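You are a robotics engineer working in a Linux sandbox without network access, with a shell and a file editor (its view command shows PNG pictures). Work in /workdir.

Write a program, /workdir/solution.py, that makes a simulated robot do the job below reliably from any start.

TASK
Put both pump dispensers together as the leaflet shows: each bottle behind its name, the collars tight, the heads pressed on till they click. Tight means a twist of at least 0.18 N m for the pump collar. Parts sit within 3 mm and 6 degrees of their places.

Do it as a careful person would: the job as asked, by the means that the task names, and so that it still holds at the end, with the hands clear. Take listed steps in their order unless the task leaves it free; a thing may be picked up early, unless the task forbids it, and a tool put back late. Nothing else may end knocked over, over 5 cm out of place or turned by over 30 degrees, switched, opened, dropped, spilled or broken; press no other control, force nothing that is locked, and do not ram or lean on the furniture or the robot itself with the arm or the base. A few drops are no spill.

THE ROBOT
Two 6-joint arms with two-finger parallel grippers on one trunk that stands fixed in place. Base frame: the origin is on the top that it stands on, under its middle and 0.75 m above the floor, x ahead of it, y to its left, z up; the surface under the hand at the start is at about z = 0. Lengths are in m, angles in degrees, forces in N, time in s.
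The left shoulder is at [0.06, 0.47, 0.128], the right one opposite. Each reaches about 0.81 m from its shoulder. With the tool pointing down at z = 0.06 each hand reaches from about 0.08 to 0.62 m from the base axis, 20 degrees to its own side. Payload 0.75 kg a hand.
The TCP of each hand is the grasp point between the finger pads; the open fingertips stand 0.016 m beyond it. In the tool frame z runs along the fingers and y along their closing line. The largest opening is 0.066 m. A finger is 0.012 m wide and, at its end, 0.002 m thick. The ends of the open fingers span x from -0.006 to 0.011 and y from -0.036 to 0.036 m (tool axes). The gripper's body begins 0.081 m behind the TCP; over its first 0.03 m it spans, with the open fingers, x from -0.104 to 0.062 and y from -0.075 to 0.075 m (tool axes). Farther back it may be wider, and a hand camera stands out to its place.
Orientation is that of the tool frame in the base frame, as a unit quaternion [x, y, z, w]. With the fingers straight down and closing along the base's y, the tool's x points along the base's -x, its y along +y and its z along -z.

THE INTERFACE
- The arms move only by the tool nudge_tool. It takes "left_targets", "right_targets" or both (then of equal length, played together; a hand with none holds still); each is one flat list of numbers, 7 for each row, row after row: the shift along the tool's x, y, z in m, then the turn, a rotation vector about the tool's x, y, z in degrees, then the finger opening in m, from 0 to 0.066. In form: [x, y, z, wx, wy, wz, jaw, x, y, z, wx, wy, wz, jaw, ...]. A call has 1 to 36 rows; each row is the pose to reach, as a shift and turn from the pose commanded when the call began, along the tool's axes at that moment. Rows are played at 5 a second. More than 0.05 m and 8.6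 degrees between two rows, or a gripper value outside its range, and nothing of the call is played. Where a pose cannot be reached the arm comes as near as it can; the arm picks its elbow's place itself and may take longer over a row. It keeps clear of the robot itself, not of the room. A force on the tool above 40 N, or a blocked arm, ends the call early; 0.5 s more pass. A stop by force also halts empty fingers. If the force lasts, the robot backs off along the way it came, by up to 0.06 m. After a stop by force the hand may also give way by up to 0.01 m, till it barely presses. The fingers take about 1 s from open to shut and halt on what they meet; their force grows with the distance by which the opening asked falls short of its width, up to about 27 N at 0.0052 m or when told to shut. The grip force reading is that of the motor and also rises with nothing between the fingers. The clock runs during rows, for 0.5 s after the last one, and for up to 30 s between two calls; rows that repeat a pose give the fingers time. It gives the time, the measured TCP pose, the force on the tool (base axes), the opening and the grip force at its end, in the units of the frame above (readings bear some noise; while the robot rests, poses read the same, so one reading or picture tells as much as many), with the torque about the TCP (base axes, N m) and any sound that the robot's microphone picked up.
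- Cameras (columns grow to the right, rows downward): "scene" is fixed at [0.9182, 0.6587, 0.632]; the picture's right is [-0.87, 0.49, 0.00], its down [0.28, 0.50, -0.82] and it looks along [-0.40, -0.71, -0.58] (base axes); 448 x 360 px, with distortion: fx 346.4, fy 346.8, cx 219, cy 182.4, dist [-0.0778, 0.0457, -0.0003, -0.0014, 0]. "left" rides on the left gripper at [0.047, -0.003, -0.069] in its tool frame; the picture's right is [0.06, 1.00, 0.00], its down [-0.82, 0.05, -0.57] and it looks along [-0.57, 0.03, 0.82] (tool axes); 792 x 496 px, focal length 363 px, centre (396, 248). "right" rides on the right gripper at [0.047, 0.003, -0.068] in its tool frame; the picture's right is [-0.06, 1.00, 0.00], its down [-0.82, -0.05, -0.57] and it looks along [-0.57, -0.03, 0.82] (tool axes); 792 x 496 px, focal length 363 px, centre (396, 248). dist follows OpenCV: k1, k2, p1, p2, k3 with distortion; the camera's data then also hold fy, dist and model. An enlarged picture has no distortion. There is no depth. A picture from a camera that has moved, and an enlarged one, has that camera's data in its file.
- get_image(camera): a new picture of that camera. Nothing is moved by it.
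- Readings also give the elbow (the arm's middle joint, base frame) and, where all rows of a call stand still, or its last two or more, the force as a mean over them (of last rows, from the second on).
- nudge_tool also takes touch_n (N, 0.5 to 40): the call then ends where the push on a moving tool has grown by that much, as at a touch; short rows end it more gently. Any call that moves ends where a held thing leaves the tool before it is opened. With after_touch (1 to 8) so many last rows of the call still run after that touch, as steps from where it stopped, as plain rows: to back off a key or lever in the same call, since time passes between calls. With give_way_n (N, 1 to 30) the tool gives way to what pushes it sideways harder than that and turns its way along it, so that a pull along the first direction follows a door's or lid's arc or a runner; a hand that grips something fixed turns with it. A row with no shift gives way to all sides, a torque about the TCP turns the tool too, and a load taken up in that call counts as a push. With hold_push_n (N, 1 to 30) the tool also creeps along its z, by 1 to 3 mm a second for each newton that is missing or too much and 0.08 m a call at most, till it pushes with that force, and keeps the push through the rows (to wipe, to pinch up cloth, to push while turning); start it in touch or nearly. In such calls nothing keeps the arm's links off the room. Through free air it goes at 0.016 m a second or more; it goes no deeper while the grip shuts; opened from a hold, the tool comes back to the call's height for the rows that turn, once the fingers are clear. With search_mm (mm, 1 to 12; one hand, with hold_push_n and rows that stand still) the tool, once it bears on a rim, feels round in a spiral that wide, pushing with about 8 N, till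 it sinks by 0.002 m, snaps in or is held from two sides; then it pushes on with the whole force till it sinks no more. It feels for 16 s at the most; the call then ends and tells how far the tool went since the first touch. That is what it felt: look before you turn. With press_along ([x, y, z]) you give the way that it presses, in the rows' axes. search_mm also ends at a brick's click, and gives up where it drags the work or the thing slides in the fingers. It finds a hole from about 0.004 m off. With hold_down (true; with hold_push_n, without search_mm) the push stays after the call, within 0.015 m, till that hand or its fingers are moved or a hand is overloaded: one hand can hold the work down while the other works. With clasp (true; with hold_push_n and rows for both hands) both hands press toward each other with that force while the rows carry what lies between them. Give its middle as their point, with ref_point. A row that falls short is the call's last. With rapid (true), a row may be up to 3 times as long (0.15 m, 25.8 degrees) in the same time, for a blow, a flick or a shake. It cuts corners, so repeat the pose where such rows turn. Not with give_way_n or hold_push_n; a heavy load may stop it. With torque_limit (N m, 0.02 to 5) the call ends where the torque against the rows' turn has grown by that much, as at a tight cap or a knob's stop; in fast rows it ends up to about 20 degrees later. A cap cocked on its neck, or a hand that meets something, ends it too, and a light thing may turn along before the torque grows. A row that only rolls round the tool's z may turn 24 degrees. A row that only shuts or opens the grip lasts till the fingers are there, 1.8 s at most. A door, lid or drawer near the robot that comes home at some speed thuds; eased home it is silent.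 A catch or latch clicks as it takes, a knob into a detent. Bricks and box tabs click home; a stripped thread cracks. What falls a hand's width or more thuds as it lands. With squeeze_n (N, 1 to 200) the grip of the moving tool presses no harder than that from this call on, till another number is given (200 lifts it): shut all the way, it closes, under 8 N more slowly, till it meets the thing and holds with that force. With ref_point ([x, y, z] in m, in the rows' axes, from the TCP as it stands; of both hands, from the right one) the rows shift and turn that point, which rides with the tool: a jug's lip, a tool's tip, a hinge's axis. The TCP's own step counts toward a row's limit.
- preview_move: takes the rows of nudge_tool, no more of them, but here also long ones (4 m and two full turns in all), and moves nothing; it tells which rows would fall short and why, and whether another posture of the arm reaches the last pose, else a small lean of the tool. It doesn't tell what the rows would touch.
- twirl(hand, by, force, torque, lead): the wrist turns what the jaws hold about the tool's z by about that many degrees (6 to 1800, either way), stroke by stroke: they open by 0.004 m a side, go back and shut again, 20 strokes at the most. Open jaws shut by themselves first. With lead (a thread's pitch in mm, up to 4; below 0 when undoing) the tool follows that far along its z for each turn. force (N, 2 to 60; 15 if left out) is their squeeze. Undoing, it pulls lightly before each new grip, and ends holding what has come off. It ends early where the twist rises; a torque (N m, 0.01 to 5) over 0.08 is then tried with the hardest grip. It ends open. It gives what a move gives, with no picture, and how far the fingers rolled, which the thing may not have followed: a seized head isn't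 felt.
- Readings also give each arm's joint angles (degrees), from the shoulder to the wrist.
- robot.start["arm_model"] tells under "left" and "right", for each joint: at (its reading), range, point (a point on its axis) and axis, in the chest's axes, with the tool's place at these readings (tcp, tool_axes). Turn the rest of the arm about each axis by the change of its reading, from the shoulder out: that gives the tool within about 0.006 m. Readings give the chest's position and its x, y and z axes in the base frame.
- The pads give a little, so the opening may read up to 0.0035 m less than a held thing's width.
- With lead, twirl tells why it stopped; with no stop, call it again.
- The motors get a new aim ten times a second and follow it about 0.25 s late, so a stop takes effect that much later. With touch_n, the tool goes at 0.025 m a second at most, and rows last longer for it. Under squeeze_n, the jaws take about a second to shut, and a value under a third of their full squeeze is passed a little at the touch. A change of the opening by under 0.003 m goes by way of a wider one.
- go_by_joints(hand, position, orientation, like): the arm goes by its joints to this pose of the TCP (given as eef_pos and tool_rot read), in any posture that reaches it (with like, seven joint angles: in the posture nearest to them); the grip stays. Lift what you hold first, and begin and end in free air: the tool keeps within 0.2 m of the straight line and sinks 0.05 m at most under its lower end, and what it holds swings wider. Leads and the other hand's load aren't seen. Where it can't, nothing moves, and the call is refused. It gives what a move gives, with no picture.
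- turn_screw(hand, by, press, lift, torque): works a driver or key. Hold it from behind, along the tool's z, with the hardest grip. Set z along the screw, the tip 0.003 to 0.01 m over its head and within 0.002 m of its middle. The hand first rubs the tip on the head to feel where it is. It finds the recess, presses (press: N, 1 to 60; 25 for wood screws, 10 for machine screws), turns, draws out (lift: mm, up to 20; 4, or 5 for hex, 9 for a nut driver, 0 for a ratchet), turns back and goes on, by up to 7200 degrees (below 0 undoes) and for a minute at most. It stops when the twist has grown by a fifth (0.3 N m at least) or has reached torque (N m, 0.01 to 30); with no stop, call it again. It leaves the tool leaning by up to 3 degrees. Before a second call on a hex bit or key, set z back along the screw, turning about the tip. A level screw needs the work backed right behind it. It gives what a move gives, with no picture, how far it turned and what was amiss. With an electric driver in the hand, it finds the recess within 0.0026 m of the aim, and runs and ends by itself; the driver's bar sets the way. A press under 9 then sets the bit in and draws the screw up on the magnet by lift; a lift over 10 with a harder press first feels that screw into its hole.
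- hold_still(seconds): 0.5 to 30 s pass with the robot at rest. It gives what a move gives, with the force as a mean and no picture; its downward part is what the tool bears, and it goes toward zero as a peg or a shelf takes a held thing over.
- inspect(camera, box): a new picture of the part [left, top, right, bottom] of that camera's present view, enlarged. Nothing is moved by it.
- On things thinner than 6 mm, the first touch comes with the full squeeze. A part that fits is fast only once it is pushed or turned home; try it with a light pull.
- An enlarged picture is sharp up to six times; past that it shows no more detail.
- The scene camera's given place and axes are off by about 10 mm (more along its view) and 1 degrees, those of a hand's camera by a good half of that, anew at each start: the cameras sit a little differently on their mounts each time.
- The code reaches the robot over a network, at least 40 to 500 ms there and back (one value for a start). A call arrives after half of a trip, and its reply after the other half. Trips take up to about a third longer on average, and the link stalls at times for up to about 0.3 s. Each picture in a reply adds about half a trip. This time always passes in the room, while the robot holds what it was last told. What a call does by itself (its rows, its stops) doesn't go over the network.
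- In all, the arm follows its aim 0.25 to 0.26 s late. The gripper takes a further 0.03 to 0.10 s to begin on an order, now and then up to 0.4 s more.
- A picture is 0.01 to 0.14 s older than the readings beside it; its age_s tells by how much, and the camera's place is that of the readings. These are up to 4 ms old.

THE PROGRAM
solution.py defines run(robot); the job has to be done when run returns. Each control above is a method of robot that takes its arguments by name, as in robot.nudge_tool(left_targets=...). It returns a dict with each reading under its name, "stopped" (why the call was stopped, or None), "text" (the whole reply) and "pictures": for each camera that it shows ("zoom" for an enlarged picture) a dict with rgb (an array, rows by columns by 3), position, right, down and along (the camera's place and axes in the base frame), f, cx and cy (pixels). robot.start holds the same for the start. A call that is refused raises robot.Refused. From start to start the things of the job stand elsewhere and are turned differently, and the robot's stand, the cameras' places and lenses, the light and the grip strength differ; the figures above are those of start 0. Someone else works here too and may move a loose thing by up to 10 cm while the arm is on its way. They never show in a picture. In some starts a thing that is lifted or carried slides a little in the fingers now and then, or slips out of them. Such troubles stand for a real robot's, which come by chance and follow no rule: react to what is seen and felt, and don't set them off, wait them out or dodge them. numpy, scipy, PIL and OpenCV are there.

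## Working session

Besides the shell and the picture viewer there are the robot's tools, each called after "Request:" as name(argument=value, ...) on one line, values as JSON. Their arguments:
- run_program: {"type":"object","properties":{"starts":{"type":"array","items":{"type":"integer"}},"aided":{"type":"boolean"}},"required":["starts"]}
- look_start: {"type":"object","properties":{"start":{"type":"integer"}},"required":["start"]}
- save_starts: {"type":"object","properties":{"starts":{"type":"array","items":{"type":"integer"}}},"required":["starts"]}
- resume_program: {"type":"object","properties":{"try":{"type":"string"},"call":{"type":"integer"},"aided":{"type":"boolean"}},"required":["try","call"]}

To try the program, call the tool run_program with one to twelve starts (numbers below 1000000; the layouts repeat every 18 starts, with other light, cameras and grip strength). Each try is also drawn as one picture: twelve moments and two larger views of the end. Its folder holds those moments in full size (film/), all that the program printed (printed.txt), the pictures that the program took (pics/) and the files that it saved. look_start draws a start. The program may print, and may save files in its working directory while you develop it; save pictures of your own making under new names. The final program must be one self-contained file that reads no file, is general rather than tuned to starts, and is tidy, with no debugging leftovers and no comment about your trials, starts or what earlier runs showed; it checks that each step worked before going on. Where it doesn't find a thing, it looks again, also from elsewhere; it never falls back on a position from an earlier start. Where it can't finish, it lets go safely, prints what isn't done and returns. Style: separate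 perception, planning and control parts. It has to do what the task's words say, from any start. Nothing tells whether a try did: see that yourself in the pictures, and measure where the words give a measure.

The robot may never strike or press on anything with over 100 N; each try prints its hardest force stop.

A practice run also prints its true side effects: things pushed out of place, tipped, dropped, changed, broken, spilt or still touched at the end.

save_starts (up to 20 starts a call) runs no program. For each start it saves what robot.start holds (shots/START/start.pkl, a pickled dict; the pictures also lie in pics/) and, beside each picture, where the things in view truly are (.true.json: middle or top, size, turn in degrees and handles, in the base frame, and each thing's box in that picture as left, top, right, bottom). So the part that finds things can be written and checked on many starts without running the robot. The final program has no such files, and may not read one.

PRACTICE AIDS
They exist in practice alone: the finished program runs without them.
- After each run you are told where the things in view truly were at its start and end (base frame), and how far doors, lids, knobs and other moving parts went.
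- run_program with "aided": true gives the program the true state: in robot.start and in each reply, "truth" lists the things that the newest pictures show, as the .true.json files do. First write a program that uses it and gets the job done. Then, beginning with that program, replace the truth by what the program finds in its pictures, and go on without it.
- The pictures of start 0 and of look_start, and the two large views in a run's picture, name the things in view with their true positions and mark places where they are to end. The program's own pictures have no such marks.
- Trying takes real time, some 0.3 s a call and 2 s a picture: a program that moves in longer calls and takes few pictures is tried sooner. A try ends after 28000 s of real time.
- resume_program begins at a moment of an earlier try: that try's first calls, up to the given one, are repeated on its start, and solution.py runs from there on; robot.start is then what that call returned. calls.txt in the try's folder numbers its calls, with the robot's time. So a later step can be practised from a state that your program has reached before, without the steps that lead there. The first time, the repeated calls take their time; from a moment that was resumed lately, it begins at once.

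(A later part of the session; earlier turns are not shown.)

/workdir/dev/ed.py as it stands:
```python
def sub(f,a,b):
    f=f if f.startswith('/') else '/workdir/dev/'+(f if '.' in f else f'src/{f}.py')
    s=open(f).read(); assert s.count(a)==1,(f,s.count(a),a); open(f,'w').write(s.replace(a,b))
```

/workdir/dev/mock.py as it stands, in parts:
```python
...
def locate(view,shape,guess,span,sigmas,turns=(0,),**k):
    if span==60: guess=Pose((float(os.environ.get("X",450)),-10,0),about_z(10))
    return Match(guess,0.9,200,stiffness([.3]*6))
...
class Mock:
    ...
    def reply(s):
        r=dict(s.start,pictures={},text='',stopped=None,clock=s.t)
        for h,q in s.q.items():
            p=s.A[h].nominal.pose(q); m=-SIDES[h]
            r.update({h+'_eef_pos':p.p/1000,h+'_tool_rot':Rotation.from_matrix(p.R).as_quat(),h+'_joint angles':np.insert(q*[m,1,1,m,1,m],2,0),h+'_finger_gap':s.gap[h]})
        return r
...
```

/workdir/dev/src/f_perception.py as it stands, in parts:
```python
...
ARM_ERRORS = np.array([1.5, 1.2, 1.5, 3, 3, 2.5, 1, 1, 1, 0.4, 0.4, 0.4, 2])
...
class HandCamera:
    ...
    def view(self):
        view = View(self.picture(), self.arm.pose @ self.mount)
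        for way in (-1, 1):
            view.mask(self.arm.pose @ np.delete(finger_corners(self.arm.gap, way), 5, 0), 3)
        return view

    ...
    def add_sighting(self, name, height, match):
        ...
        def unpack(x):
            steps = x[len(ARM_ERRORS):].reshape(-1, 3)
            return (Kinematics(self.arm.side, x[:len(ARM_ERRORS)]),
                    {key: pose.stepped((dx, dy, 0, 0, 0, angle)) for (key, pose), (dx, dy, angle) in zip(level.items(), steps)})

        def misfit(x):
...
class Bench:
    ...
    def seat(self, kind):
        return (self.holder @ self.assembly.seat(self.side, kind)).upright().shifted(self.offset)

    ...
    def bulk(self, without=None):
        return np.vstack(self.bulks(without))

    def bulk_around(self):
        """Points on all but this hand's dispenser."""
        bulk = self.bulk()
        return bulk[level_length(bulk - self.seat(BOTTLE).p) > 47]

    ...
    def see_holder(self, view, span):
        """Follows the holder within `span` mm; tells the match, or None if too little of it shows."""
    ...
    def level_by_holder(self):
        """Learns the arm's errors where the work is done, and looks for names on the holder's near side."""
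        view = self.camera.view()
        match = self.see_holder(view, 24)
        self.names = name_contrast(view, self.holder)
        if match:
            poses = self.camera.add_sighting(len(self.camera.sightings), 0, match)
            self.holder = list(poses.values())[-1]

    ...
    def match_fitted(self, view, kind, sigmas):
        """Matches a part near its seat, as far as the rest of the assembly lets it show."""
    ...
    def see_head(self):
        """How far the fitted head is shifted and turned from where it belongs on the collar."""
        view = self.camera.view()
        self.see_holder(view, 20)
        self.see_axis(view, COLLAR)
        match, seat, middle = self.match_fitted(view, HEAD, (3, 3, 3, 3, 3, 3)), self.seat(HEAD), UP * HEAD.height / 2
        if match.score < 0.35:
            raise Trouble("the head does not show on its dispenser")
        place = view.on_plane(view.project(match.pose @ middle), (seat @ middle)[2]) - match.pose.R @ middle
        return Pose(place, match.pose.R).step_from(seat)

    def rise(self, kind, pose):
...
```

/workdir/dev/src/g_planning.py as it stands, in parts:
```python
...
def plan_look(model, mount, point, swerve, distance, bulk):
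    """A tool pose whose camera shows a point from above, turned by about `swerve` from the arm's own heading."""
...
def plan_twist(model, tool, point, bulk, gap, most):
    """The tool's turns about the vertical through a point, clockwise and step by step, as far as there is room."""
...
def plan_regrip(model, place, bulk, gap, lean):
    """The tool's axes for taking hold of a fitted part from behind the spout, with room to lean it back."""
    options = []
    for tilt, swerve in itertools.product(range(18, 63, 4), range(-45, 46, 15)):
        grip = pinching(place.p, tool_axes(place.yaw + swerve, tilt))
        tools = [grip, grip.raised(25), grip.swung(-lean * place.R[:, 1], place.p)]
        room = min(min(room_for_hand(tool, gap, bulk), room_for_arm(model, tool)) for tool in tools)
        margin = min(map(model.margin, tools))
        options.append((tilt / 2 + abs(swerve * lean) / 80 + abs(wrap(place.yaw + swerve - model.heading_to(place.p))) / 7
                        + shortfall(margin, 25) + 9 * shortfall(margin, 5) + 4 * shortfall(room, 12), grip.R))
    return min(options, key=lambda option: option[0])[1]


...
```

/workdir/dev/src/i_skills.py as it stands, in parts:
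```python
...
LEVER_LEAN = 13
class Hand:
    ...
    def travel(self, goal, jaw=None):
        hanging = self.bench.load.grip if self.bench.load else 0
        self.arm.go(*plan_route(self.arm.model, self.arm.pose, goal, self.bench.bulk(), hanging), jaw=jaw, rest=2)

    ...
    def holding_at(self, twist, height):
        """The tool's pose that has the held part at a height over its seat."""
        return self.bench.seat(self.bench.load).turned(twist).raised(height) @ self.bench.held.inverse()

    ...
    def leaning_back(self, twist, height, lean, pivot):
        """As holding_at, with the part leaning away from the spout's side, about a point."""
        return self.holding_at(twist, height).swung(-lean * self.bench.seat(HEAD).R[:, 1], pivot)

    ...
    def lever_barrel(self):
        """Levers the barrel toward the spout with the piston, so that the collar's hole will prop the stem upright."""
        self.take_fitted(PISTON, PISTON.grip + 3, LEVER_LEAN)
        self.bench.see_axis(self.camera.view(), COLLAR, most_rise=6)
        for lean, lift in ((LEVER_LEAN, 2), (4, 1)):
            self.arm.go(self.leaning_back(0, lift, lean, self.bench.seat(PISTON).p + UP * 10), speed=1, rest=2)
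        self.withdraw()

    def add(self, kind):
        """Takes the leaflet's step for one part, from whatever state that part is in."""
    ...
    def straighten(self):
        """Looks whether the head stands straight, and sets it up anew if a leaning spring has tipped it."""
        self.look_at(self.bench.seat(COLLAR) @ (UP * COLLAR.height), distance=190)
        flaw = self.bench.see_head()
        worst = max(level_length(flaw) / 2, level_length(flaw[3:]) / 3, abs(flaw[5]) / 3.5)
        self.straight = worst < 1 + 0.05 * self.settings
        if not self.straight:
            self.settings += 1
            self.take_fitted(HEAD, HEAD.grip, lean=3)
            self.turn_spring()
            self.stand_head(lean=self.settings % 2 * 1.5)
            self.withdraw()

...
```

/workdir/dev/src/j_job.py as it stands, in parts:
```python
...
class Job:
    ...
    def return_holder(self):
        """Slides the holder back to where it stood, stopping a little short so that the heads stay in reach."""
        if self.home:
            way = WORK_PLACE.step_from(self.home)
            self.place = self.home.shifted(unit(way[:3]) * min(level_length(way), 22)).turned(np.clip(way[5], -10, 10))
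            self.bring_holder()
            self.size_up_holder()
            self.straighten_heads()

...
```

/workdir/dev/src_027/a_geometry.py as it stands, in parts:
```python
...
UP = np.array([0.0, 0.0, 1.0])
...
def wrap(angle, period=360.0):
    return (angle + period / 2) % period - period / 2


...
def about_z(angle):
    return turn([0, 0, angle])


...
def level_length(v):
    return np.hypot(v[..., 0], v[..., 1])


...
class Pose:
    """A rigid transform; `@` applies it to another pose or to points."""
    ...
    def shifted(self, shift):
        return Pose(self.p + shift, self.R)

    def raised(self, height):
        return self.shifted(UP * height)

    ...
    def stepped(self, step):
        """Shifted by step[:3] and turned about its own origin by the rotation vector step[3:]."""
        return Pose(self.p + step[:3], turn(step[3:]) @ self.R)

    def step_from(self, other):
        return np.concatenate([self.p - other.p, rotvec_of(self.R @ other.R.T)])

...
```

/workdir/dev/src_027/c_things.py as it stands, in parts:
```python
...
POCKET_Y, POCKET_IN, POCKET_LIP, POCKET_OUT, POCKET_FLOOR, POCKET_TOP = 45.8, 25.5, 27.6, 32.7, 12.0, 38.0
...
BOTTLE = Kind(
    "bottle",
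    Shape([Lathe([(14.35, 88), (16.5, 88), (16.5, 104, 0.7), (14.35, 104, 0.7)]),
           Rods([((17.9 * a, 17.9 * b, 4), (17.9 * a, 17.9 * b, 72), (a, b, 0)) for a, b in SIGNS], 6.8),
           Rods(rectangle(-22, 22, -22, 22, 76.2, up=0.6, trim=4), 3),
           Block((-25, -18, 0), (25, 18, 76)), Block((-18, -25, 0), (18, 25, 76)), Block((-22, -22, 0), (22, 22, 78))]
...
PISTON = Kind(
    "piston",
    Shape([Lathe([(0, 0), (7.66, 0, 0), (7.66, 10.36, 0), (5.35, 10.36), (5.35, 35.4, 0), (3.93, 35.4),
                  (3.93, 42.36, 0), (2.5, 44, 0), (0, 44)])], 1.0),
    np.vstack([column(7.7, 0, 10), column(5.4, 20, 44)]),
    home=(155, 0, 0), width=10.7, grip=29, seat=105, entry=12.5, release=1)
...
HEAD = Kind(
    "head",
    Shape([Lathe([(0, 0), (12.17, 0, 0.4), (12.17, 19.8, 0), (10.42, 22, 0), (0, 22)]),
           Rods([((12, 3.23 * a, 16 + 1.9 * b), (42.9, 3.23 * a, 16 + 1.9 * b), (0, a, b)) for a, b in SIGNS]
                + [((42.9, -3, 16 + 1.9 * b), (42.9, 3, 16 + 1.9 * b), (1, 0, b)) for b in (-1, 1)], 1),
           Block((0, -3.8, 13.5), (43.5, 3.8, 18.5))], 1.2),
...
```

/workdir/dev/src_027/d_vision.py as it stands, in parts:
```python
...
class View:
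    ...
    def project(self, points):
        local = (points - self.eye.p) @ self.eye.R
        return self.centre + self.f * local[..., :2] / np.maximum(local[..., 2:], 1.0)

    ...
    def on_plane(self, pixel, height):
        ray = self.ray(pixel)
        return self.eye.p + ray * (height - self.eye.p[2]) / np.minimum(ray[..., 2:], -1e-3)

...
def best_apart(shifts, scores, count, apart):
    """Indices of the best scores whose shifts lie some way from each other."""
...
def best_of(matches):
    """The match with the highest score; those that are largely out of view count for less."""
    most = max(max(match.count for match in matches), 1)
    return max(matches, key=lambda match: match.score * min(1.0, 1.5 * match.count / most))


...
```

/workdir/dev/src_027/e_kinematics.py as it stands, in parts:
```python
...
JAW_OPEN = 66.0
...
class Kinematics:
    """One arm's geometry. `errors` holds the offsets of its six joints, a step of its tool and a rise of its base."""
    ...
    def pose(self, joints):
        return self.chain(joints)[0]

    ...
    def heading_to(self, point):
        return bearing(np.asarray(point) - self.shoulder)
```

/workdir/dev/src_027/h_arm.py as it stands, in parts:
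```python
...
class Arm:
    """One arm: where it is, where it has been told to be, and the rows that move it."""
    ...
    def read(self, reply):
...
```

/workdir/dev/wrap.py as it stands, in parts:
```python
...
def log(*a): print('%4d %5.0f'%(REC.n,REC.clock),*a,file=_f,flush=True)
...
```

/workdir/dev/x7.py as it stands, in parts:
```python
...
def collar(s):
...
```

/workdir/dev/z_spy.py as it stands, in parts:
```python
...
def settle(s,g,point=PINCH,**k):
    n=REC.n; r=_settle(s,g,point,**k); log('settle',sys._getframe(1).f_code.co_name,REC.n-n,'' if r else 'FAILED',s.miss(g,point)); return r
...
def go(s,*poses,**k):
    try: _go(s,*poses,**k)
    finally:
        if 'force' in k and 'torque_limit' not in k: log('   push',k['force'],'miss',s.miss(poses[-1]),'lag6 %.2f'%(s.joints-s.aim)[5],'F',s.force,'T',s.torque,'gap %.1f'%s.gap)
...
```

```bash
cd /workdir/dev; cat > hb.py <<'EOF'
import sys,glob,re,numpy as np
R={'right':[],'left':[]}
for d in sorted(glob.glob('/workdir/runs/02[78]_*')):
    yaw=0
    for l in open(d+'/log.txt'):
        m=re.search(r'guide collar \[\S+ \S+ z\S+ y(\S+)',l)
        if m: yaw=float(m[1])
        m=re.search(r'see_head (\w+) \[(.*?)\] c\((\S+) (\S+) .* p\(.*l(\d+)\) h\((\S+) (\S+) z(\d+)..(\d+) y(\S+) l(\d+)',l)
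        if m:
            v=np.array(m[2].split(),float); c=np.array([m[3],m[4]],float); h=np.array([m[6],m[7]],float)
            if np.hypot(*(h-c))>30: continue
            a=np.radians(yaw); arm=np.array([16*np.cos(a),16*np.sin(a),11])
            est=v[:3]+np.cross(np.radians(v[3:]),arm)
            R[m[1]].append([*est[:2],*(h-c-arm[:2]),np.hypot(*v[3:5]),float(m[11]),float(m[5]),yaw+v[5]-float(m[10])])
for s,r in R.items():
    r=np.array(r); e=r[:,:2]-r[:,2:4]
    print(s,len(r),'bias',e.mean(0).round(2),'sd',e.std(0).round(2),'lean err',(r[:,4]-r[:,5]).mean().round(2),(r[:,4]-r[:,5]).std().round(2),'yaw',r[:,7].mean().round(2),r[:,7].std().round(2))
    for lo,hi in((0,1.5),(1.5,2.5),(2.5,3.5),(3.5,5.5),(5.5,12)):
        k=(r[:,5]>=lo)&(r[:,5]<hi); print('   true lean',lo,hi,k.sum(),'true off',r[k,2:4].mean(0).round(2),'|off|',np.hypot(*r[k,2:4].T).mean().round(2),'max',np.hypot(*r[k,2:4].T).max().round(1),'bias',e[k].mean(0).round(2))
EOF
python3 hb.py; grep -n "HEAD = " -B8 -A4 src/c_things.py; cat > sk.py <<'EOF'
import glob,re,numpy as np
o=[]
for d in sorted(glob.glob('/workdir/runs/02[0-38]_*')+glob.glob('/workdir/runs/027_*')):
    L=[l for l in open(d+'/log.txt') if 'locate name_contrast' in l][:2]
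    if len(L)==2:
        p=[np.array(re.search(r'holder \((\S+) (\S+)',l).groups(),float) for l in L]; o.append(np.hypot(*(p[0]-p[1])))
print(np.sort(o).round(0))
EOF
python3 sk.py
```

```text
right 116 bias [-0.25 -0.4 ] sd [0.58 0.68] lean err 0.01 0.38 yaw 0.1 0.48
   true lean 0 1.5 47 true off [ 0.35 -0.  ] |off| 0.91 max 2.3 bias [-0.28 -0.33]
   true lean 1.5 2.5 21 true off [-0.4   0.43] |off| 1.56 max 3.3 bias [-0.49 -0.7 ]
   true lean 2.5 3.5 16 true off [-0.49  0.86] |off| 2.37 max 3.4 bias [-0.65 -0.8 ]
   true lean 3.5 5.5 17 true off [1.39 0.25] |off| 2.9 max 4.3 bias [ 0.12 -0.15]
   true lean 5.5 12 15 true off [3.68 1.18] |off| 4.4 max 7.0 bias [ 0.19 -0.03]
left 104 bias [-0.04  0.62] sd [0.58 0.64] lean err -0.06 0.55 yaw 0.43 0.73
   true lean 0 1.5 27 true off [ 0.25 -0.42] |off| 1.21 max 2.3 bias [-0.19  0.52]
   true lean 1.5 2.5 24 true off [ 0.2  -1.54] |off| 2.16 max 3.0 bias [-0.06  1.01]
   true lean 2.5 3.5 20 true off [0.2  0.09] |off| 2.4 max 3.6 bias [-0.07  0.59]
   true lean 3.5 5.5 12 true off [ 2.43 -0.09] |off| 3.3 max 4.7 bias [0.23 0.15]
   true lean 5.5 12 21 true off [ 4.12 -0.7 ] |off| 4.49 max 5.4 bias [0.06 0.6 ]
77-    "piston",
78-    Shape([Lathe([(0, 0), (7.66, 0, 0), (7.66, 10.36, 0), (5.35, 10.36), (5.35, 35.4, 0), (3.93, 35.4),
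79-                  (3.93, 42.36, 0), (2.5, 44, 0), (0, 44)])], 1.0),
80-    np.vstack([column(7.7, 0, 10), column(5.4, 20, 44)]),
81-    home=(155, 0, 0), width=10.7, grip=29, seat=105, entry=12.5, release=1)
82-COLLAR = Kind(
83-    "collar", Shape([Lathe([(6.6, 0), (20.3, 0, 0.6), (20.3, 28, 0.6), (6.6, 28, 0)])], 1.5),
84-    column(20.4, 0, 28), home=(216.8, 100, 0), width=41, grip=19, seat=93, entry=32, release=9)
85:HEAD = Kind(
86-    "head",
87-    Shape([Lathe([(0, 0), (12.17, 0, 0.4), (12.17, 19.8, 0), (10.42, 22, 0), (0, 22)]),
88-           Rods([((12, 3.23 * a, 16 + 1.9 * b), (42.9, 3.23 * a, 16 + 1.9 * b), (0, a, b)) for a, b in SIGNS]
89-                + [((42.9, -3, 16 + 1.9 * b), (42.9, 3, 16 + 1.9 * b), (1, 0, b)) for b in (-1, 1)], 1),
[ 1.  2.  2.  2.  2.  2.  2.  2.  2.  2.  3.  3.  3.  3.  3.  4.  4.  4.
  4.  4.  4.  4.  4.  5.  5.  5.  5.  6.  6.  6.  7.  7.  8.  8.  8.  8.
  8.  8.  8.  8.  8.  8.  8.  8.  9.  9.  9.  9.  9.  9.  9. 10. 10. 10.
 10. 10. 10. 10. 10. 10. 10. 11. 11. 11. 11. 11. 12. 18. 19. 19. 20.]
```

```bash
cd /workdir/dev; cp -r src src_028; cat src/a_geometry.py | sed -n 1,40p; sed -n 1,182p src/c_things.py; sed -n 1,29p src/e_kinematics.py; cat ed.py mk.sh; cat src/*.py > /tmp/all.py; python3 - <<'EOF'
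import ast,re,collections
s=open('/tmp/all.py').read(); t=ast.parse(s)
names=set()
for n in ast.walk(t):
    if isinstance(n,(ast.FunctionDef,ast.ClassDef)): names.add(n.name)
    if isinstance(n,ast.Name) and isinstance(n.ctx,ast.Store): names.add(n.id)
    if isinstance(n,ast.Attribute) and isinstance(n.ctx,ast.Store): names.add(n.attr)
    if isinstance(n,ast.arg): names.add(n.arg)
    if isinstance(n,ast.alias): names.add(n.asname or n.name)
c=collections.Counter(re.findall(r'\w+',s))
print([n for n in names if c[n]<2])
print([(i+1,len(l)) for i,l in enumerate(s.splitlines()) if len(l)>120])
EOF
```

```text
import copy
import itertools
from dataclasses import dataclass

import cv2
import numpy as np
from scipy.optimize import least_squares
from scipy.spatial import ConvexHull
from scipy.spatial.transform import Rotation


class Trouble(Exception):
    """A step did not work out."""


class Stopped(Trouble):
    """The robot ended a move early."""


class HolderMoved(Trouble):
    """The holder is not where it was."""


# --------------------------------------------------------------------------
# Geometry
# --------------------------------------------------------------------------

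UP = np.array([0.0, 0.0, 1.0])


def unit(v):
    v = np.asarray(v, float)
    return v / np.maximum(np.linalg.norm(v, axis=-1, keepdims=True), 1e-12)


def wrap(angle, period=360.0):
    return (angle + period / 2) % period - period / 2


def turn(rotvec):
# --------------------------------------------------------------------------
# The things of the kit. Each has its origin in the middle of its foot.
# --------------------------------------------------------------------------

SIDES = {"right": -1, "left": 1}
SIGNS = list(itertools.product((-1, 1), repeat=2))
TRAY_TOP, TRAY_LOW, TRAY_HIGH = 8.0, (-52.2, -51.9), (262.3, 152.1)
POCKET_Y, POCKET_IN, POCKET_LIP, POCKET_OUT, POCKET_FLOOR, POCKET_TOP = 45.8, 25.5, 27.6, 32.7, 12.0, 38.0


def rectangle(x0, x1, y0, y1, z, out=1.0, up=1.0, trim=0.0):
    """The four level edges of a rectangle, as Lines and Rods take them."""
    y0, y1 = sorted((y0, y1))
    return ([((x0 + trim, y, z), (x1 - trim, y, z), (0, way * out, up)) for y, way in ((y0, -1), (y1, 1))]
            + [((x, y0 + trim, z), (x, y1 - trim, z), (way * out, 0, up)) for x, way in ((x0, -1), (x1, 1))])


def column(radius, low, high, at=(0, 0, 0)):
    """Points on the side of an upright cylinder."""
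    angles = np.linspace(0, 2 * np.pi, max(6, int(radius)), endpoint=False)
    return np.array([(radius * np.cos(a), radius * np.sin(a), z)
                     for a in angles for z in np.linspace(low, high, 2 + int((high - low) / 12))]) + at


@dataclass(eq=False)
class Kind:
    name: str
    shape: Shape
    bulk: np.ndarray    # points on its surface, to keep the hand clear of it
    home: tuple         # where its foot is on the tray: ahead of the bottle, inward, up
    width: float        # across the place where it is gripped
    grip: float         # height of that place
    seat: float         # height of its foot over the bottle's foot when it is in place
    entry: float        # height over its seat at which it enters its narrow fit
    release: float      # height over its seat down to which the hand brings it
    period: float = 0   # the turn after which it fits again; 0 if it is round
    lift: float = 20    # how far it has to rise to be clear of its stand

    @property
    def height(self):
        return self.bulk[:, 2].max()

    def turns(self, angle, step):
        """The turns about its axis at which to look for it; a coil is tried all round."""
        return range(0, 360, 30) if self is SPRING else grid((min(angle, self.period / 2), step))[:, 0]


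BOTTLE_LABEL = Shape([Print([((25.25, -18, z), (25.25, 18, z), (1, 0, 0)) for z in (43.5, 65.5)]
                            + [((25.25, y, 43.5), (25.25, y, 65.5), (1, 0, 0)) for y in (-18, 18)])], 1.7)
BOTTLE = Kind(
    "bottle",
    Shape([Lathe([(14.35, 88), (16.5, 88), (16.5, 104, 0.7), (14.35, 104, 0.7)]),
           Rods([((17.9 * a, 17.9 * b, 4), (17.9 * a, 17.9 * b, 72), (a, b, 0)) for a, b in SIGNS], 6.8),
           Rods(rectangle(-22, 22, -22, 22, 76.2, up=0.6, trim=4), 3),
           Block((-25, -18, 0), (25, 18, 76)), Block((-18, -25, 0), (18, 25, 76)), Block((-22, -22, 0), (22, 22, 78))]
          + [Placed(BOTTLE_LABEL, Pose(R=about_z(angle))) for angle in (0, 90, 180, 270)], 1.7),
    np.vstack([column(30, 0, 80), column(16.5, 88, 104)]),
    home=(0, 0, 0), width=33, grip=97, seat=0, entry=26, release=0.5, period=90)
SEAL = Kind(
    "seal",
    Shape([Lathe([(10.85, 0), (11.5, 0), (12.65, 0.45, 0), (12.65, 5.65), (16.1, 5.65, 0.8), (16.1, 10, 0.8),
                  (11.8, 10, 0), (10.85, 8.9, 0)])], 1.5),
    column(16.1, 0, 10), home=(-10, 100, 0), width=32, grip=9.3, seat=98.3, entry=6, release=0.5)
BARREL = Kind(
    "barrel",
    Shape([Lathe([(7.95, 60), (10.5, 60), (10.5, 97.9), (16.1, 97.9, 0.7), (16.1, 107, 0.7), (9.9, 107, 0),
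                  (7.95, 104.9, 0)])], 1.5),
    np.vstack([column(4, 0, 50), column(10.5, 50, 90), column(16.1, 98, 107)]),
    home=(85, 0, 0), width=32, grip=104, seat=10.4, entry=52, release=0.5, lift=85)
BALL = Kind(
    "ball", Shape([Sphere(5.9, (0, 0, 5.9))], 0.8),
    column(5.9, 0, 11.8), home=(60, 100, 13), width=12, grip=5.6, seat=67, entry=50.5, release=51.5)
SPRING = Kind(
    "spring", Shape([Coil(6.62, 0.78, [(0.25, 0.82), (0.547, 0.82), (5.95, 24.26), (6.25, 24.26)])], 1.2),
    column(7.4, 0, 25), home=(135, 100, 0), width=15, grip=19, seat=79.5, entry=38, release=26.5)
PISTON = Kind(
    "piston",
    Shape([Lathe([(0, 0), (7.66, 0, 0), (7.66, 10.36, 0), (5.35, 10.36), (5.35, 35.4, 0), (3.93, 35.4),
                  (3.93, 42.36, 0), (2.5, 44, 0), (0, 44)])], 1.0),
    np.vstack([column(7.7, 0, 10), column(5.4, 20, 44)]),
    home=(155, 0, 0), width=10.7, grip=29, seat=105, entry=12.5, release=1)
COLLAR = Kind(
    "collar", Shape([Lathe([(6.6, 0), (20.3, 0, 0.6), (20.3, 28, 0.6), (6.6, 28, 0)])], 1.5),
    column(20.4, 0, 28), home=(216.8, 100, 0), width=41, grip=19, seat=93, entry=32, release=9)
HEAD = Kind(
    "head",
    Shape([Lathe([(0, 0), (12.17, 0, 0.4), (12.17, 19.8, 0), (10.42, 22, 0), (0, 22)]),
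           Rods([((12, 3.23 * a, 16 + 1.9 * b), (42.9, 3.23 * a, 16 + 1.9 * b), (0, a, b)) for a, b in SIGNS]
                + [((42.9, -3, 16 + 1.9 * b), (42.9, 3, 16 + 1.9 * b), (1, 0, b)) for b in (-1, 1)], 1),
           Block((0, -3.8, 13.5), (43.5, 3.8, 18.5))], 1.2),
    np.vstack([column(12.2, 0, 22)] + [column(4.2, 13, 19, (x, 0, 0)) for x in (20, 30, 40)]),
    home=(213, 0, 0), width=24.4, grip=14, seat=140, entry=9, release=5, period=360)
KINDS = (BOTTLE, SEAL, BARREL, BALL, SPRING, PISTON, COLLAR, HEAD)
HIDDEN = (BALL, SPRING)
GUIDES = {SEAL: BOTTLE, BARREL: SEAL, BALL: BARREL, SPRING: BARREL, PISTON: BARREL, COLLAR: BARREL, HEAD: COLLAR}
STANDS = {BARREL: (11.05, 15.2, 74), BALL: (2, 5.55, 13.9), PISTON: (8.55, 12.3, 8.2)}


def home_on_tray(kind, inward):
    return Pose(np.multiply(kind.home, (1, inward, 1)))


def tray_shape(inward):
    """The bare tray, whose origin is on its top, under the bottle."""
    solids = [Rods(rectangle(TRAY_LOW[0], TRAY_HIGH[0], TRAY_LOW[1] * inward, TRAY_HIGH[1] * inward, -2.85), 2.85)]
    for kind, (bore, radius, height) in STANDS.items():
        solids.append(Lathe([(bore, 0), (radius, 0), (radius, height, 0.4), (bore, height, 0.4)],
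                            home_on_tray(kind, inward).p * (1, 1, 0)))
    return Shape(solids, 3.0)


def stand_bulk(kind, inward):
    _, radius, height = STANDS[kind]
    return column(radius, 0, height, home_on_tray(kind, inward).p * (1, 1, 0))


def holder_shape():
    """The holder, with its pockets along y and its labels toward x."""
    inner, lip, out = POCKET_IN, POCKET_LIP, POCKET_OUT
    solids = [Rods(rectangle(-37.4, 37.4, -84.9, 84.9, 7.9), 5.1), Block((-41, -88.5, 0), (41, 88.5, 7))]
    for y in (-POCKET_Y, POCKET_Y):
        solids.append(Lines(rectangle(-out, out, y - out, y + out, POCKET_TOP)
                            + rectangle(-inner, inner, y - inner, y + inner, POCKET_TOP - 2, -1, 0.3, 1)
                            + rectangle(-lip, lip, y - lip, y + lip, POCKET_TOP, -0.3, 1, 3)
                            + [((a * out, y + b * out, 13), (a * out, y + b * out, 36), (a, b, 0)) for a, b in SIGNS]))
        for way in (-1, 1):
            solids += [Block((way * (inner + 1), y - out, 0), (way * out, y + out, POCKET_TOP - 1)),
                       Block((-out, y + way * (inner + 1), 0), (out, y + way * out, POCKET_TOP - 1))]
    return Shape(solids, 4.0)


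HOLDER = holder_shape()
HOLDER_BULK = np.vstack([grid((32, 8), (32, 8), (0, 1)) + (0, y, POCKET_TOP) for y in (-POCKET_Y, POCKET_Y)]
                        + [grid((40, 20), (90, 15), (0, 1)) + UP * POCKET_FLOOR])
NAME_PLATE = grid((0, 1), (22, 2), (5, 1)) + (POCKET_OUT, 0, 24.5)


class Assembly:
    """The holder with what each hand has put into it so far, in the holder's frame."""

    def __init__(self):
        self.pockets = {side: Pose((0, way * POCKET_Y, POCKET_FLOOR)) for side, way in SIDES.items()}
        self.fitted = {side: [] for side in SIDES}

    def assign(self, facing, crossed):
        """Notes which way the names face, and whether the right hand's name is the second of them."""
        for side, way in SIDES.items():
            self.pockets[side] = Pose(R=about_z(facing)) @ Pose((0, (-way if crossed else way) * POCKET_Y, POCKET_FLOOR))

    def seat(self, side, kind):
        return self.pockets[side].raised(kind.seat)

    def top(self, side):
        """How high a dispenser has grown, over its pocket's floor."""
        return max([POCKET_TOP - POCKET_FLOOR] + [kind.seat + kind.height for kind in self.fitted[side]])

    def parts(self):
        return [(side, kind) for side, kinds in self.fitted.items() for kind in kinds if kind not in HIDDEN]

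    def shape(self, without=None):
        return Shape([HOLDER] + [Placed(kind.shape, self.seat(side, kind))
                                 for side, kind in self.parts() if (side, kind) != without], 3.0)

    def bulk(self):
        return np.vstack([HOLDER_BULK] + [self.seat(side, kind) @ kind.bulk for side, kind in self.parts()])


def finger_edges(gap):
    """The sharp edges of both fingers, in the tool's frame."""
    y = gap / 2 - 0.1
    lines = np.array([((8.51, y + 2.91, 13.87), (15.71, y + 18.75, -22.13), (1, 1, 0)),
                      ((8.11, y, 15.87), (-1.73, y, 15.98), (0, -1, 1)),
                      ((-1.73, y, 15.98), (-23.87, y + 6.24, -44.02), (-1, -1, 0))])
    return Shape([Lines(np.vstack([lines, lines * (1, -1, 1)]))], 1.5)


def finger_corners(gap, way):
    corners = np.array([(8.2, 2, 16), (8.2, 0, 16), (-1.7, 0, 16), (-1.7, 2, 16), (19.2, 26.2, -39), (19.2, 6, -39),
                        (-32.8, 8.8, -69), (-32.8, 40, -69), (10, 47, -60)])
    return (corners + (0, gap / 2, 0)) * (1, way, 1)


# --------------------------------------------------------------------------
# Kinematics
# --------------------------------------------------------------------------

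ELBOW = np.array([59.55, 0.0, 300.0])
FOREARM, HAND = 300.0, 199.8
JOINT_LOW = np.array([-170, -95, 24, -150, -100, -168])
JOINT_HIGH = np.array([170, 68, 170, 150, 122, 168])
JAW_OPEN = 66.0
PINCH = np.array([3.0, 0.0, 13.0])


def tool_axes(heading, tilt):
    """Fingers down, then tipped by `tilt` toward `heading`, closing level and across it."""
    return about_z(heading) @ about_y(180 - tilt)


class Kinematics:
    """One arm's geometry. `errors` holds the offsets of its six joints, a step of its tool and a rise of its base."""

    def __init__(self, side, errors=np.zeros(13)):
        self.side, self.errors = side, errors
        self.shoulder = np.array([60.0, 470.0 * SIDES[side], 128.0 + errors[12]])
        self.flange = Pose().stepped(errors[6:12])

    def chain(self, joints):
        """The tool's pose, and a point on each joint's axis with that axis."""
        q = joints + self.errors[:6]
        upper = about_z(q[0]) @ about_y(q[1])
def sub(f,a,b):
    f=f if f.startswith('/') else '/workdir/dev/'+(f if '.' in f else f'src/{f}.py')
    s=open(f).read(); assert s.count(a)==1,(f,s.count(a),a); open(f,'w').write(s.replace(a,b))
#!/bin/bash
cd /workdir/dev; cat src/*.py wrap.py snap.py "$@" > ../solution.py; python3 -c "import ast;ast.parse(open('../solution.py').read())"
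['run', '__matmul__']
[(493, 121), (805, 121), (883, 128), (954, 124), (965, 122), (1240, 122), (1485, 123), (1544, 123), (1678, 123), (1701, 122), (1796, 122)]
```

```bash
cd /workdir/dev; awk 'length>120{print FILENAME": "$0}' src/*.py; grep -n "\.force\|\.torque" src/*.py z_spy.py wrap.py | cut -c1-160; cat wrap.py | head -70; cat z_spy.py | cut -c1-260
```

```text
src/c_things.py:             self.pockets[side] = Pose(R=about_z(facing)) @ Pose((0, (-way if crossed else way) * POCKET_Y, POCKET_FLOOR))
src/f_perception.py:     return [poses[scores[:, i].argmax()].shifted(shifts[i]) for i in best_apart(shifts, scores.max(0), keep, 2.1 * step)]
src/f_perception.py:                     {key: pose.stepped((dx, dy, 0, 0, 0, angle)) for (key, pose), (dx, dy, angle) in zip(level.items(), steps)})
src/f_perception.py:         match = best_of([locate(view, shape, Pose((x, y, 0), about_z(yaw)), 60, (20, 20, 2, 1, 1, 6), turns, step=3, keep=1)
src/f_perception.py:         match = locate(view, shape, guess, span, (span / 2, span / 2, 1.5, 0.5, 0.5, 2), turns, keep=3 if span > 5 else 1)
src/g_planning.py:         options.append((tilt / 2 + abs(swerve * lean) / 80 + abs(wrap(place.yaw + swerve - model.heading_to(place.p))) / 7
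src/i_skills.py:         self.travel(plan_look(self.arm.model, self.camera.mount, point, swerve * self.inward, distance, self.bench.bulk()),
src/i_skills.py:         for swerve, elsewhere in zip((-20, 0, -30, 15, -10, 0), ((600, 0), (450, 0), (520, 90), (520, -90), (520, 0)) * 2):
src/i_skills.py:         """Brings the head, with the piston's tip in it, onto the collar's axis, and presses ever harder till it clicks."""
src/i_skills.py:         arm.settle(self.leaning_back(0, height, lean, bench.seat(PISTON).p), bench.held.p, across=0.5, angle=0.8, tries=6)
src/i_skills.py:         twists = plan_twist(arm.model, self.holding_at(0, 0), bench.seat(HEAD).p, bench.bulk_around(), arm.gap, 50) or [0]
src/h_arm.py:36:        self.force = np.asarray(reply[f"{self.side}_ft_force"], float)
src/h_arm.py:37:        self.torque = np.asarray(reply[f"{self.side}_wrist_torque"], float)
z_spy.py:40:        if 'force' in k and 'torque_limit' not in k: log('   push',k['force'],'miss',s.miss(poses[-1]),'lag6 %.2f'%(s.joints-s.aim)[5],'F',s.force,'

# ---- development wrapper ----
import pickle, time, traceback
np.set_printoptions(precision=2, suppress=True, linewidth=220)
_f=open('log.txt','w')
def log(*a): print('%4d %5.0f'%(REC.n,REC.clock),*a,file=_f,flush=True)
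class Rec:
    def __init__(s,robot):
        global REC; REC=s
        s.robot=robot; s.start=robot.start; s.Refused=robot.Refused; s.f=open('rec.pkl','wb'); s.n=0; s.tag=''; s.clock=0; s.truth=robot.start.get('truth',[])
        s.put('start',{},robot.start)
    def put(s,name,kw,r):
        r2={k:v for k,v in r.items() if k!='pictures'}
        r2['pictures']={k:{a:b for a,b in v.items() if a!='rgb'} for k,v in r.get('pictures',{}).items()} if name in('start','get_image','inspect') else {}
        if name not in('start','get_image','inspect'): r2.pop('truth',None)
        pickle.dump((s.n,s.tag,name,kw,r2),s.f); s.f.flush(); s.n+=1; s.clock=r.get('clock',s.clock)
        if 'clock' in r: s.last=r
        if name in('get_image','inspect'): s.truth=r.get('truth',[])
        elif name!='start':
            x=[l for l in r['text'].split('\n') if l and not l.startswith(('left_','right_','chest','clock','stops so far')) and 'joints allow' not in l]
            if x or r['stopped']: log('   >>',x,r['stopped'])
    def __getattr__(s,name):
        def f(**kw):
            r=getattr(s.robot,name)(**kw); s.put(name,kw,r); return r
        return f
main=run
def run(robot):
    robot=Rec(robot)
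    try: main(robot)
    except BaseException: log(traceback.format_exc()); print(traceback.format_exc()[-150:])
    log('cpu',time.process_time())
def draw(view,items,gamma=0.7):
    im=np.uint8(255*(view.rgb[...,::-1]/255)**gamma).copy()
    for shape,pose in items:
        _,px,n=view.outline(shape,pose)
        if len(px)==0: continue
        off,cl=view.edges_near(px,n,2)
        for (x,y),o,c in zip(px,off,cl): cv2.circle(im,(int(x*16),int(y*16)),12,(0,255,0) if c>0.3 and abs(o)<1 else (0,0,255),-1,cv2.LINE_AA,4)
    return im
def P(p): return '(%.1f %.1f %.1f y%.1f l%.1f)'%(*p.p,p.yaw,p.lean)
def truth(name,near):
    T=[t for t in REC.truth if name in t['name'] and 'board' not in t['name']]
    if not T: return '-'
    t=min(T,key=lambda t:np.hypot(*(np.array(t['centre'][:2])*1000-near[:2])))
    return 'TRUE(%d %d z%d..%d y%d l%d)'%(*np.rint(np.array(t['centre'][:2])*1000),*np.rint(np.array(t['foot_top_z'])*1000),t['yaw']-90,t['tilt'])
def spy(cls,name,fmt):
    f=getattr(cls,name) if cls else globals()[name]
    def g(*a,**k):
        t=time.process_time(); r=f(*a,**k); t=time.process_time()-t; x=fmt(r,*a,**k)
        if x: log(name,x,'%.1fs'%t if t>0.5 else '')
        return r
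    setattr(cls,name,g) if cls else globals().__setitem__(name,g)

def save(view,items,name):
    cv2.imwrite('v%04d_%s.jpg'%(REC.n-1,name),draw(view,items),[cv2.IMWRITE_JPEG_QUALITY,90])
def C(kind,pose): return '[%.1f %.1f z%.1f y%.1f l%.1f]'%(*(pose@(UP*kind.height/2))[:2],pose.p[2],pose.yaw,pose.lean)
KOF={id(k.shape):k for k in KINDS}
import sys
def _m(m,view,shape,who):
    k=KOF.get(id(shape)); name=k.name if k else 'tray' if who=='see_tray' else 'holder'
    save(view,[(shape,m.pose)],who+'_'+name)
    return '%s %s %s sc %.2f n %d %s'%(who,name,C(k,m.pose) if k else P(m.pose),m.score,m.count,truth(name,m.pose.p))
def _loc(m,view,shape,*a,**k):
    who=sys._getframe(2).f_code.co_name
    return None if who in('<listcomp>','search_holder') else _m(m,view,shape,who)
spy(None,'locate',_loc)
spy(Bench,'match_fitted',lambda m,s,view,kind,sig:_m(m,view,kind.shape,'guide' if sig[2]<1 else 'done'))
def _held(view,s):
    c,view.covers=view.covers,[]; p=s.arm.pose@s.held; m=refine([(view,s.load.shape)],p,1e6*np.eye(6),reaches=(1.5,)); t=_m(m,view,s.load.shape,'held'); view.covers=c
    return t+' at %s gap %.1f'%(s.held@(UP*s.load.grip),s.arm.gap)
spy(Bench,'see_held',_held)
spy(Bench,'search_holder',lambda p,s:P(p)+truth('holder',p.p) if p else 'none')
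spy(HandCamera,'find_mount',lambda r,s,_:'%.2f %s'%(r,s.mount.p-s.told_mount.p))
spy(None,'name_contrast',lambda r,*a:str((r[0],r[1]*100)))
spy(Assembly,'assign',lambda r,s,*a:str(a))
spy(None,'plan_slide',lambda r,m,a,h,g,b:'%s %s tilt %d w %d share %.1f from %s to %s'%(r[0],r[1].tool@PINCH,180-r[1].tool.lean,r[1].width,r[2],P(h),P(g)))
spy(None,'plan_grip',lambda r,m,k,p,*a:'%s %s tilt %.0f swerve %.0f'%(m.side,k.name,180-Pose(R=r).lean,wrap(bearing(r[:,1])-90-m.heading_to(p.p))))
spy(None,'plan_stroke',lambda r,*a:'%d tilt %.0f'%(len(r),180-Pose(R=r[0]).lean))
_settle=Arm.settle
def settle(s,g,point=PINCH,**k):
    n=REC.n; r=_settle(s,g,point,**k); log('settle',sys._getframe(1).f_code.co_name,REC.n-n,'' if r else 'FAILED',s.miss(g,point)); return r
Arm.settle=settle
def state(s,tag):
    REC.get_image(camera='scene'); p=s.pose.p
    log('   ',tag,*[k+truth(k,p)[4:] for k in('collar','piston','head','bottle','holder')])
spy(Arm,'drag',lambda r,s,g:str(s.miss(g)))
spy(Hand,'lower',lambda r,s,t,h:'%s %s %s'%(h,r,s.arm.miss(s.holding_at(t,h),s.bench.held.p)))
_go=Arm.go
def go(s,*poses,**k):
    try: _go(s,*poses,**k)
    finally:
        if 'force' in k and 'torque_limit' not in k: log('   push',k['force'],'miss',s.miss(poses[-1]),'lag6 %.2f'%(s.joints-s.aim)[5],'F',s.force,'T',s.torque,'gap %.1f'%s.gap)
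Arm.go=go
def _init(s,*a): Exception.__init__(s,*a); log('TROUBLE',*a)
Trouble.__init__=_init
def zoom(point,name,span=110):
    cv2.imwrite('z%04d_%s.jpg'%(REC.n,name),np.uint8(scene_view(REC,point,span).rgb[...,::-1]))
spy(Job,'straighten_heads',lambda r,s:'DONE')
spy(Job,'return_holder',lambda r,s:zoom(s.holder.p+UP*90,'end') or 'END '+str(s.undone()))
def tr(b): p=b.seat(HEAD).p; return ' '.join(k[0]+truth(k,p)[4:] for k in('collar','spring','piston','head'))
_seehead=Bench.see_head
spy(Bench,'see_head',lambda r,s:'%s %s %s'%(s.side,r,tr(s)))
def heads(s,tag):
    if HEAD in s.fitted and 'truth' in REC.start: REC.get_image(camera='scene'); return tag+' | '.join(tr(h.bench) for h in JOBS[-1].hands.values())
spy(Hand,'grip_holder',lambda r,s,h:heads(s,''))
keep_snaps(globals())
```

```bash
cd /workdir/dev; cat > /tmp/e.py <<'EOF'
from ed import sub
sub('a_geometry','import copy\n','''"""Puts two pump dispensers together, one with each arm.

The holder is slid to where both arms reach it well, the parts go in in the leaflet's order, and the holder is slid
back. Things are found by matching the outlines of their shapes in the pictures. Lengths are in mm, angles in degrees.
"""

import copy
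''')
sub('c_things','''            self.pockets[side] = Pose(R=about_z(facing)) @ Pose((0, (-way if crossed else way) * POCKET_Y, POCKET_FLOOR))
''','''            pocket = Pose((0, (-way if crossed else way) * POCKET_Y, POCKET_FLOOR))
            self.pockets[side] = Pose(R=about_z(facing)) @ pocket
''')
sub('f_perception','''    return [poses[scores[:, i].argmax()].shifted(shifts[i]) for i in best_apart(shifts, scores.max(0), keep, 2.1 * step)]
''','''    best = best_apart(shifts, scores.max(0), keep, 2.1 * step)
    return [poses[scores[:, i].argmax()].shifted(shifts[i]) for i in best]
''')
sub('f_perception','''            steps = x[len(ARM_ERRORS):].reshape(-1, 3)
            return (Kinematics(self.arm.side, x[:len(ARM_ERRORS)]),
                    {key: pose.stepped((dx, dy, 0, 0, 0, angle)) for (key, pose), (dx, dy, angle) in zip(level.items(), steps)})
''','''            steps = [(dx, dy, 0, 0, 0, angle) for dx, dy, angle in x[len(ARM_ERRORS):].reshape(-1, 3)]
            return (Kinematics(self.arm.side, x[:len(ARM_ERRORS)]),
                    {key: pose.stepped(step) for (key, pose), step in zip(level.items(), steps)})
''')
sub('f_perception','''        match = best_of([locate(view, shape, Pose((x, y, 0), about_z(yaw)), 60, (20, 20, 2, 1, 1, 6), turns, step=3, keep=1)
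                         for x in (410, 530, 650) for y in (-120, 0, 120)])
''','''        guesses = [Pose((x, y, 0), about_z(yaw)) for x in (410, 530, 650) for y in (-120, 0, 120)]
        match = best_of([locate(view, shape, guess, 60, (20, 20, 2, 1, 1, 6), turns, step=3, keep=1)
                         for guess in guesses])
''')
sub('f_perception','''        match = locate(view, shape, guess, span, (span / 2, span / 2, 1.5, 0.5, 0.5, 2), turns, keep=3 if span > 5 else 1)
''','''        sigmas = (span / 2, span / 2, 1.5, 0.5, 0.5, 2)
        match = locate(view, shape, guess, span, sigmas, turns, keep=3 if span > 5 else 1)
''')
sub('f_perception','match = self.see_holder(view, 24)','match = self.see_holder(view, 30)')
sub('f_perception','''        """How far the fitted head is shifted and turned from where it belongs on the collar."""''','''        """How far the fitted head's middle is shifted, and the head turned, from where it belongs on the collar."""''')
sub('f_perception','''        match, seat, middle = self.match_fitted(view, HEAD, (3, 3, 3, 3, 3, 3)), self.seat(HEAD), UP * HEAD.height / 2
''','''        match, seat = self.match_fitted(view, HEAD, (3, 3, 3, 3, 3, 3)), self.seat(HEAD).raised(-HEAD_SAG)
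''')
sub('f_perception','''        place = view.on_plane(view.project(match.pose @ middle), (seat @ middle)[2]) - match.pose.R @ middle
        return Pose(place, match.pose.R).step_from(seat)
''','''        hub = UP * HEAD.height / 2
        place = view.on_plane(view.project(match.pose @ hub), (seat @ hub)[2]) - match.pose.R @ hub
        return (Pose(place, match.pose.R) @ HEAD_MIDDLE).step_from(seat @ HEAD_MIDDLE)
''')
sub('c_things','KINDS = (BOTTLE','HEAD_MIDDLE, HEAD_SAG = Pose((15, 0, 11)), 0.6\nKINDS = (BOTTLE')
sub('g_planning','''        margin = min(map(model.margin, tools))
        options.append((tilt / 2 + abs(swerve * lean) / 80 + abs(wrap(place.yaw + swerve - model.heading_to(place.p))) / 7
''','''        margin, askew = min(map(model.margin, tools)), wrap(place.yaw + swerve - model.heading_to(place.p))
        options.append((tilt / 2 + abs(swerve * lean) / 80 + abs(askew) / 7
''')
sub('h_arm','''        self.force = np.asarray(reply[f"{self.side}_ft_force"], float)
        self.torque = np.asarray(reply[f"{self.side}_wrist_torque"], float)
''','')
sub('z_spy.py','def save(view','''_read=Arm.read
def read(s,r): _read(s,r); s.force=np.array(r[s.side+'_ft_force']); s.torque=np.array(r[s.side+'_wrist_torque'])
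Arm.read=read
def save(view''')
sub('i_skills','''        self.travel(plan_look(self.arm.model, self.camera.mount, point, swerve * self.inward, distance, self.bench.bulk()),
                    JAW_OPEN)
''','''        tool = plan_look(self.arm.model, self.camera.mount, point, swerve * self.inward, distance, self.bench.bulk())
        self.travel(tool, JAW_OPEN)
''')
sub('i_skills','''        for swerve, elsewhere in zip((-20, 0, -30, 15, -10, 0), ((600, 0), (450, 0), (520, 90), (520, -90), (520, 0)) * 2):
''','''        places = itertools.cycle([(600, 0), (450, 0), (520, 90), (520, -90), (520, 0)])
        for swerve, elsewhere in zip((-20, 0, -30, 15, -10, 0), places):
''')
sub('i_skills','''Brings the head, with the piston's tip in it, onto the collar's axis, and presses ever harder till it clicks.''','''Brings the head and the piston's tip onto the collar's axis, and presses ever harder till it clicks.''')
sub('i_skills','''        arm.settle(self.leaning_back(0, height, lean, bench.seat(PISTON).p), bench.held.p, across=0.5, angle=0.8, tries=6)
''','''        goal = self.leaning_back(0, height, lean, bench.seat(PISTON).p)
        arm.settle(goal, bench.held.p, across=0.5, angle=0.8, tries=6)
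''')
sub('i_skills','''        twists = plan_twist(arm.model, self.holding_at(0, 0), bench.seat(HEAD).p, bench.bulk_around(), arm.gap, 50) or [0]
        for start, end, lift, push in ((0, twists[0], 3, 0), (twists[0], twists[-1], -1, 3), (twists[-1], 0, 3, 0)):
''','''        twists = plan_twist(arm.model, self.holding_at(0, 0), bench.seat(HEAD).p, bench.bulk_around(), arm.gap, 50)
        first, last = max(twists, default=0), min(twists, default=0)
        for start, end, lift, push in ((0, first, 3, 0), (first, last, -1, 3), (last, 0, 3, 0)):
''')
sub('i_skills','''        for lean, lift in ((LEVER_LEAN, 2), (4, 1)):
            self.arm.go(self.leaning_back(0, lift, lean, self.bench.seat(PISTON).p + UP * 10), speed=1, rest=2)''','''        for lean, lift in ((LEVER_LEAN, 2), (6, 1)):
            self.arm.go(self.leaning_back(0, lift, lean, self.bench.seat(PISTON).p + UP * 17), speed=1, rest=2)''')
sub('i_skills','level_length(flaw) / 2,','level_length(flaw) / 2.4,')
sub('i_skills','lean=self.settings % 2 * 1.5','lean=1 + self.settings % 2')
sub('j_job','min(level_length(way), 22)','min(level_length(way), 15)')
EOF
PYTHONPATH=. python3 /tmp/e.py && ./mk.sh z_spy.py && time X=600 python3 mock.py 0 | tail -3; grep -c Traceback /tmp/mock/log.txt; grep "see_head\|END" /tmp/mock/log.txt | tail -4 | cut -c1-150; sed -n 1,40p mock.py | cut -c1-200
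```

```text
 602   814 return_holder END [] 1.0s
 602   814 cpu 20.1293213

0
 568   762 see_head left [ 0.32 -0.36  0.    0.    0.    0.  ] c s p h 
 595   806 see_head right [1.07 0.85 0.   0.   0.   0.  ] c s p h 
 599   811 see_head left [ 0.83 -0.69  0.    0.    0.    0.  ] c s p h 
 602   814 return_holder END [] 1.0s
# smoke test: kinematic robot, stale pictures, matches echo their guess
import os,sys,pickle
os.environ['OMP_NUM_THREADS']=os.environ['OPENBLAS_NUM_THREADS']='1'
os.makedirs('/tmp/mock',exist_ok=True); os.chdir('/tmp/mock')
exec(compile(open('/workdir/solution.py').read(),'/workdir/solution.py','exec'))
_refine=refine
def refine(sights,pose,prior,anchor=None,reaches=()):
    m=_refine(sights,pose,prior,anchor,(2,)); return Match(anchor or pose,0.9,200,stiffness([.3]*6))
_loc=locate
def locate(view,shape,guess,span,sigmas,turns=(0,),**k):
    if span==60: guess=Pose((float(os.environ.get("X",450)),-10,0),about_z(10))
    return Match(guess,0.9,200,stiffness([.3]*6))
likely_poses=lambda view,shape,poses,*a:[poses[len(poses)//2]]
_sh=Bench.see_head; _K=[0]
def sh(s): _K[0]+=1; return _sh(s)*0+np.array([3,0,0,0,6,0])*(_K[0]%2)*(_K[0]<10)
Bench.see_head=sh
class Mock:
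    class Refused(Exception): pass
    def __init__(s,n):
        s.start=pickle.load(open(f'/workdir/shots/{n}/start.pkl','rb')); s.A={h:Arm(s,h) for h in SIDES}; s.q={h:a.joints for h,a in s.A.items()}; s.cmd={}; s.gap={h:.066 for h in SIDES}; s.t=0
        s.m={h:a.pose.inverse()@eye_of(s.start['pictures'][h]) for h,a in s.A.items()}
    def to(s,h,p):
        a=s.A[h]; c=a.nominal.joints(p); assert np.linalg.norm(a.nominal.pose(c).p-p.p)<.1,'unreachable'
        s.q[h]=np.clip(s.q[h],c+a.lag(c,1),c+a.lag(c,-1))
    def reply(s):
        r=dict(s.start,pictures={},text='',stopped=None,clock=s.t)
        for h,q in s.q.items():
            p=s.A[h].nominal.pose(q); m=-SIDES[h]
            r.update({h+'_eef_pos':p.p/1000,h+'_tool_rot':Rotation.from_matrix(p.R).as_quat(),h+'_joint angles':np.insert(q*[m,1,1,m,1,m],2,0),h+'_finger_gap':s.gap[h]})
        return r
    def go_by_joints(s,hand,position,orientation):
        s.cmd[hand]=Pose(np.array(position)*1000,Rotation.from_quat(orientation).as_matrix()); s.to(hand,s.cmd[hand]); return s.reply()
    def nudge_tool(s,**kw):
        for h in SIDES:
            if h+'_targets' in kw:
                if h not in s.cmd: a=JOBS[-1].hands[h].arm; s.cmd[h]=a.nominal.pose(a.aim)
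                rows=np.reshape(kw[h+'_targets'],(-1,7)); assert 0<len(rows)<=36; c=s.cmd[h]; s.t+=len(rows)*.2+.6
                for x in rows:
                    p=c@Pose(x[:3]*1000,turn(x[3:6])); d=p.step_from(s.cmd[h]); assert np.linalg.norm(d[:3])<50 and np.linalg.norm(d[3:])<8.6 and 0<=x[6]<=.066,d
                    s.cmd[h]=p; s.to(h,p); s.gap[h]=x[6]
real	0m20.540s
user	0m19.932s
sys	0m0.291s
```

```bash
cd /workdir/dev; cat src/*.py > ../solution.py; python3 -c "import sys; sys.path.insert(0,'..'); import solution"; rm -rf ../__pycache__; awk 'length>120' ../solution.py | wc -l; cp -r src src_029
```

```text
0
```

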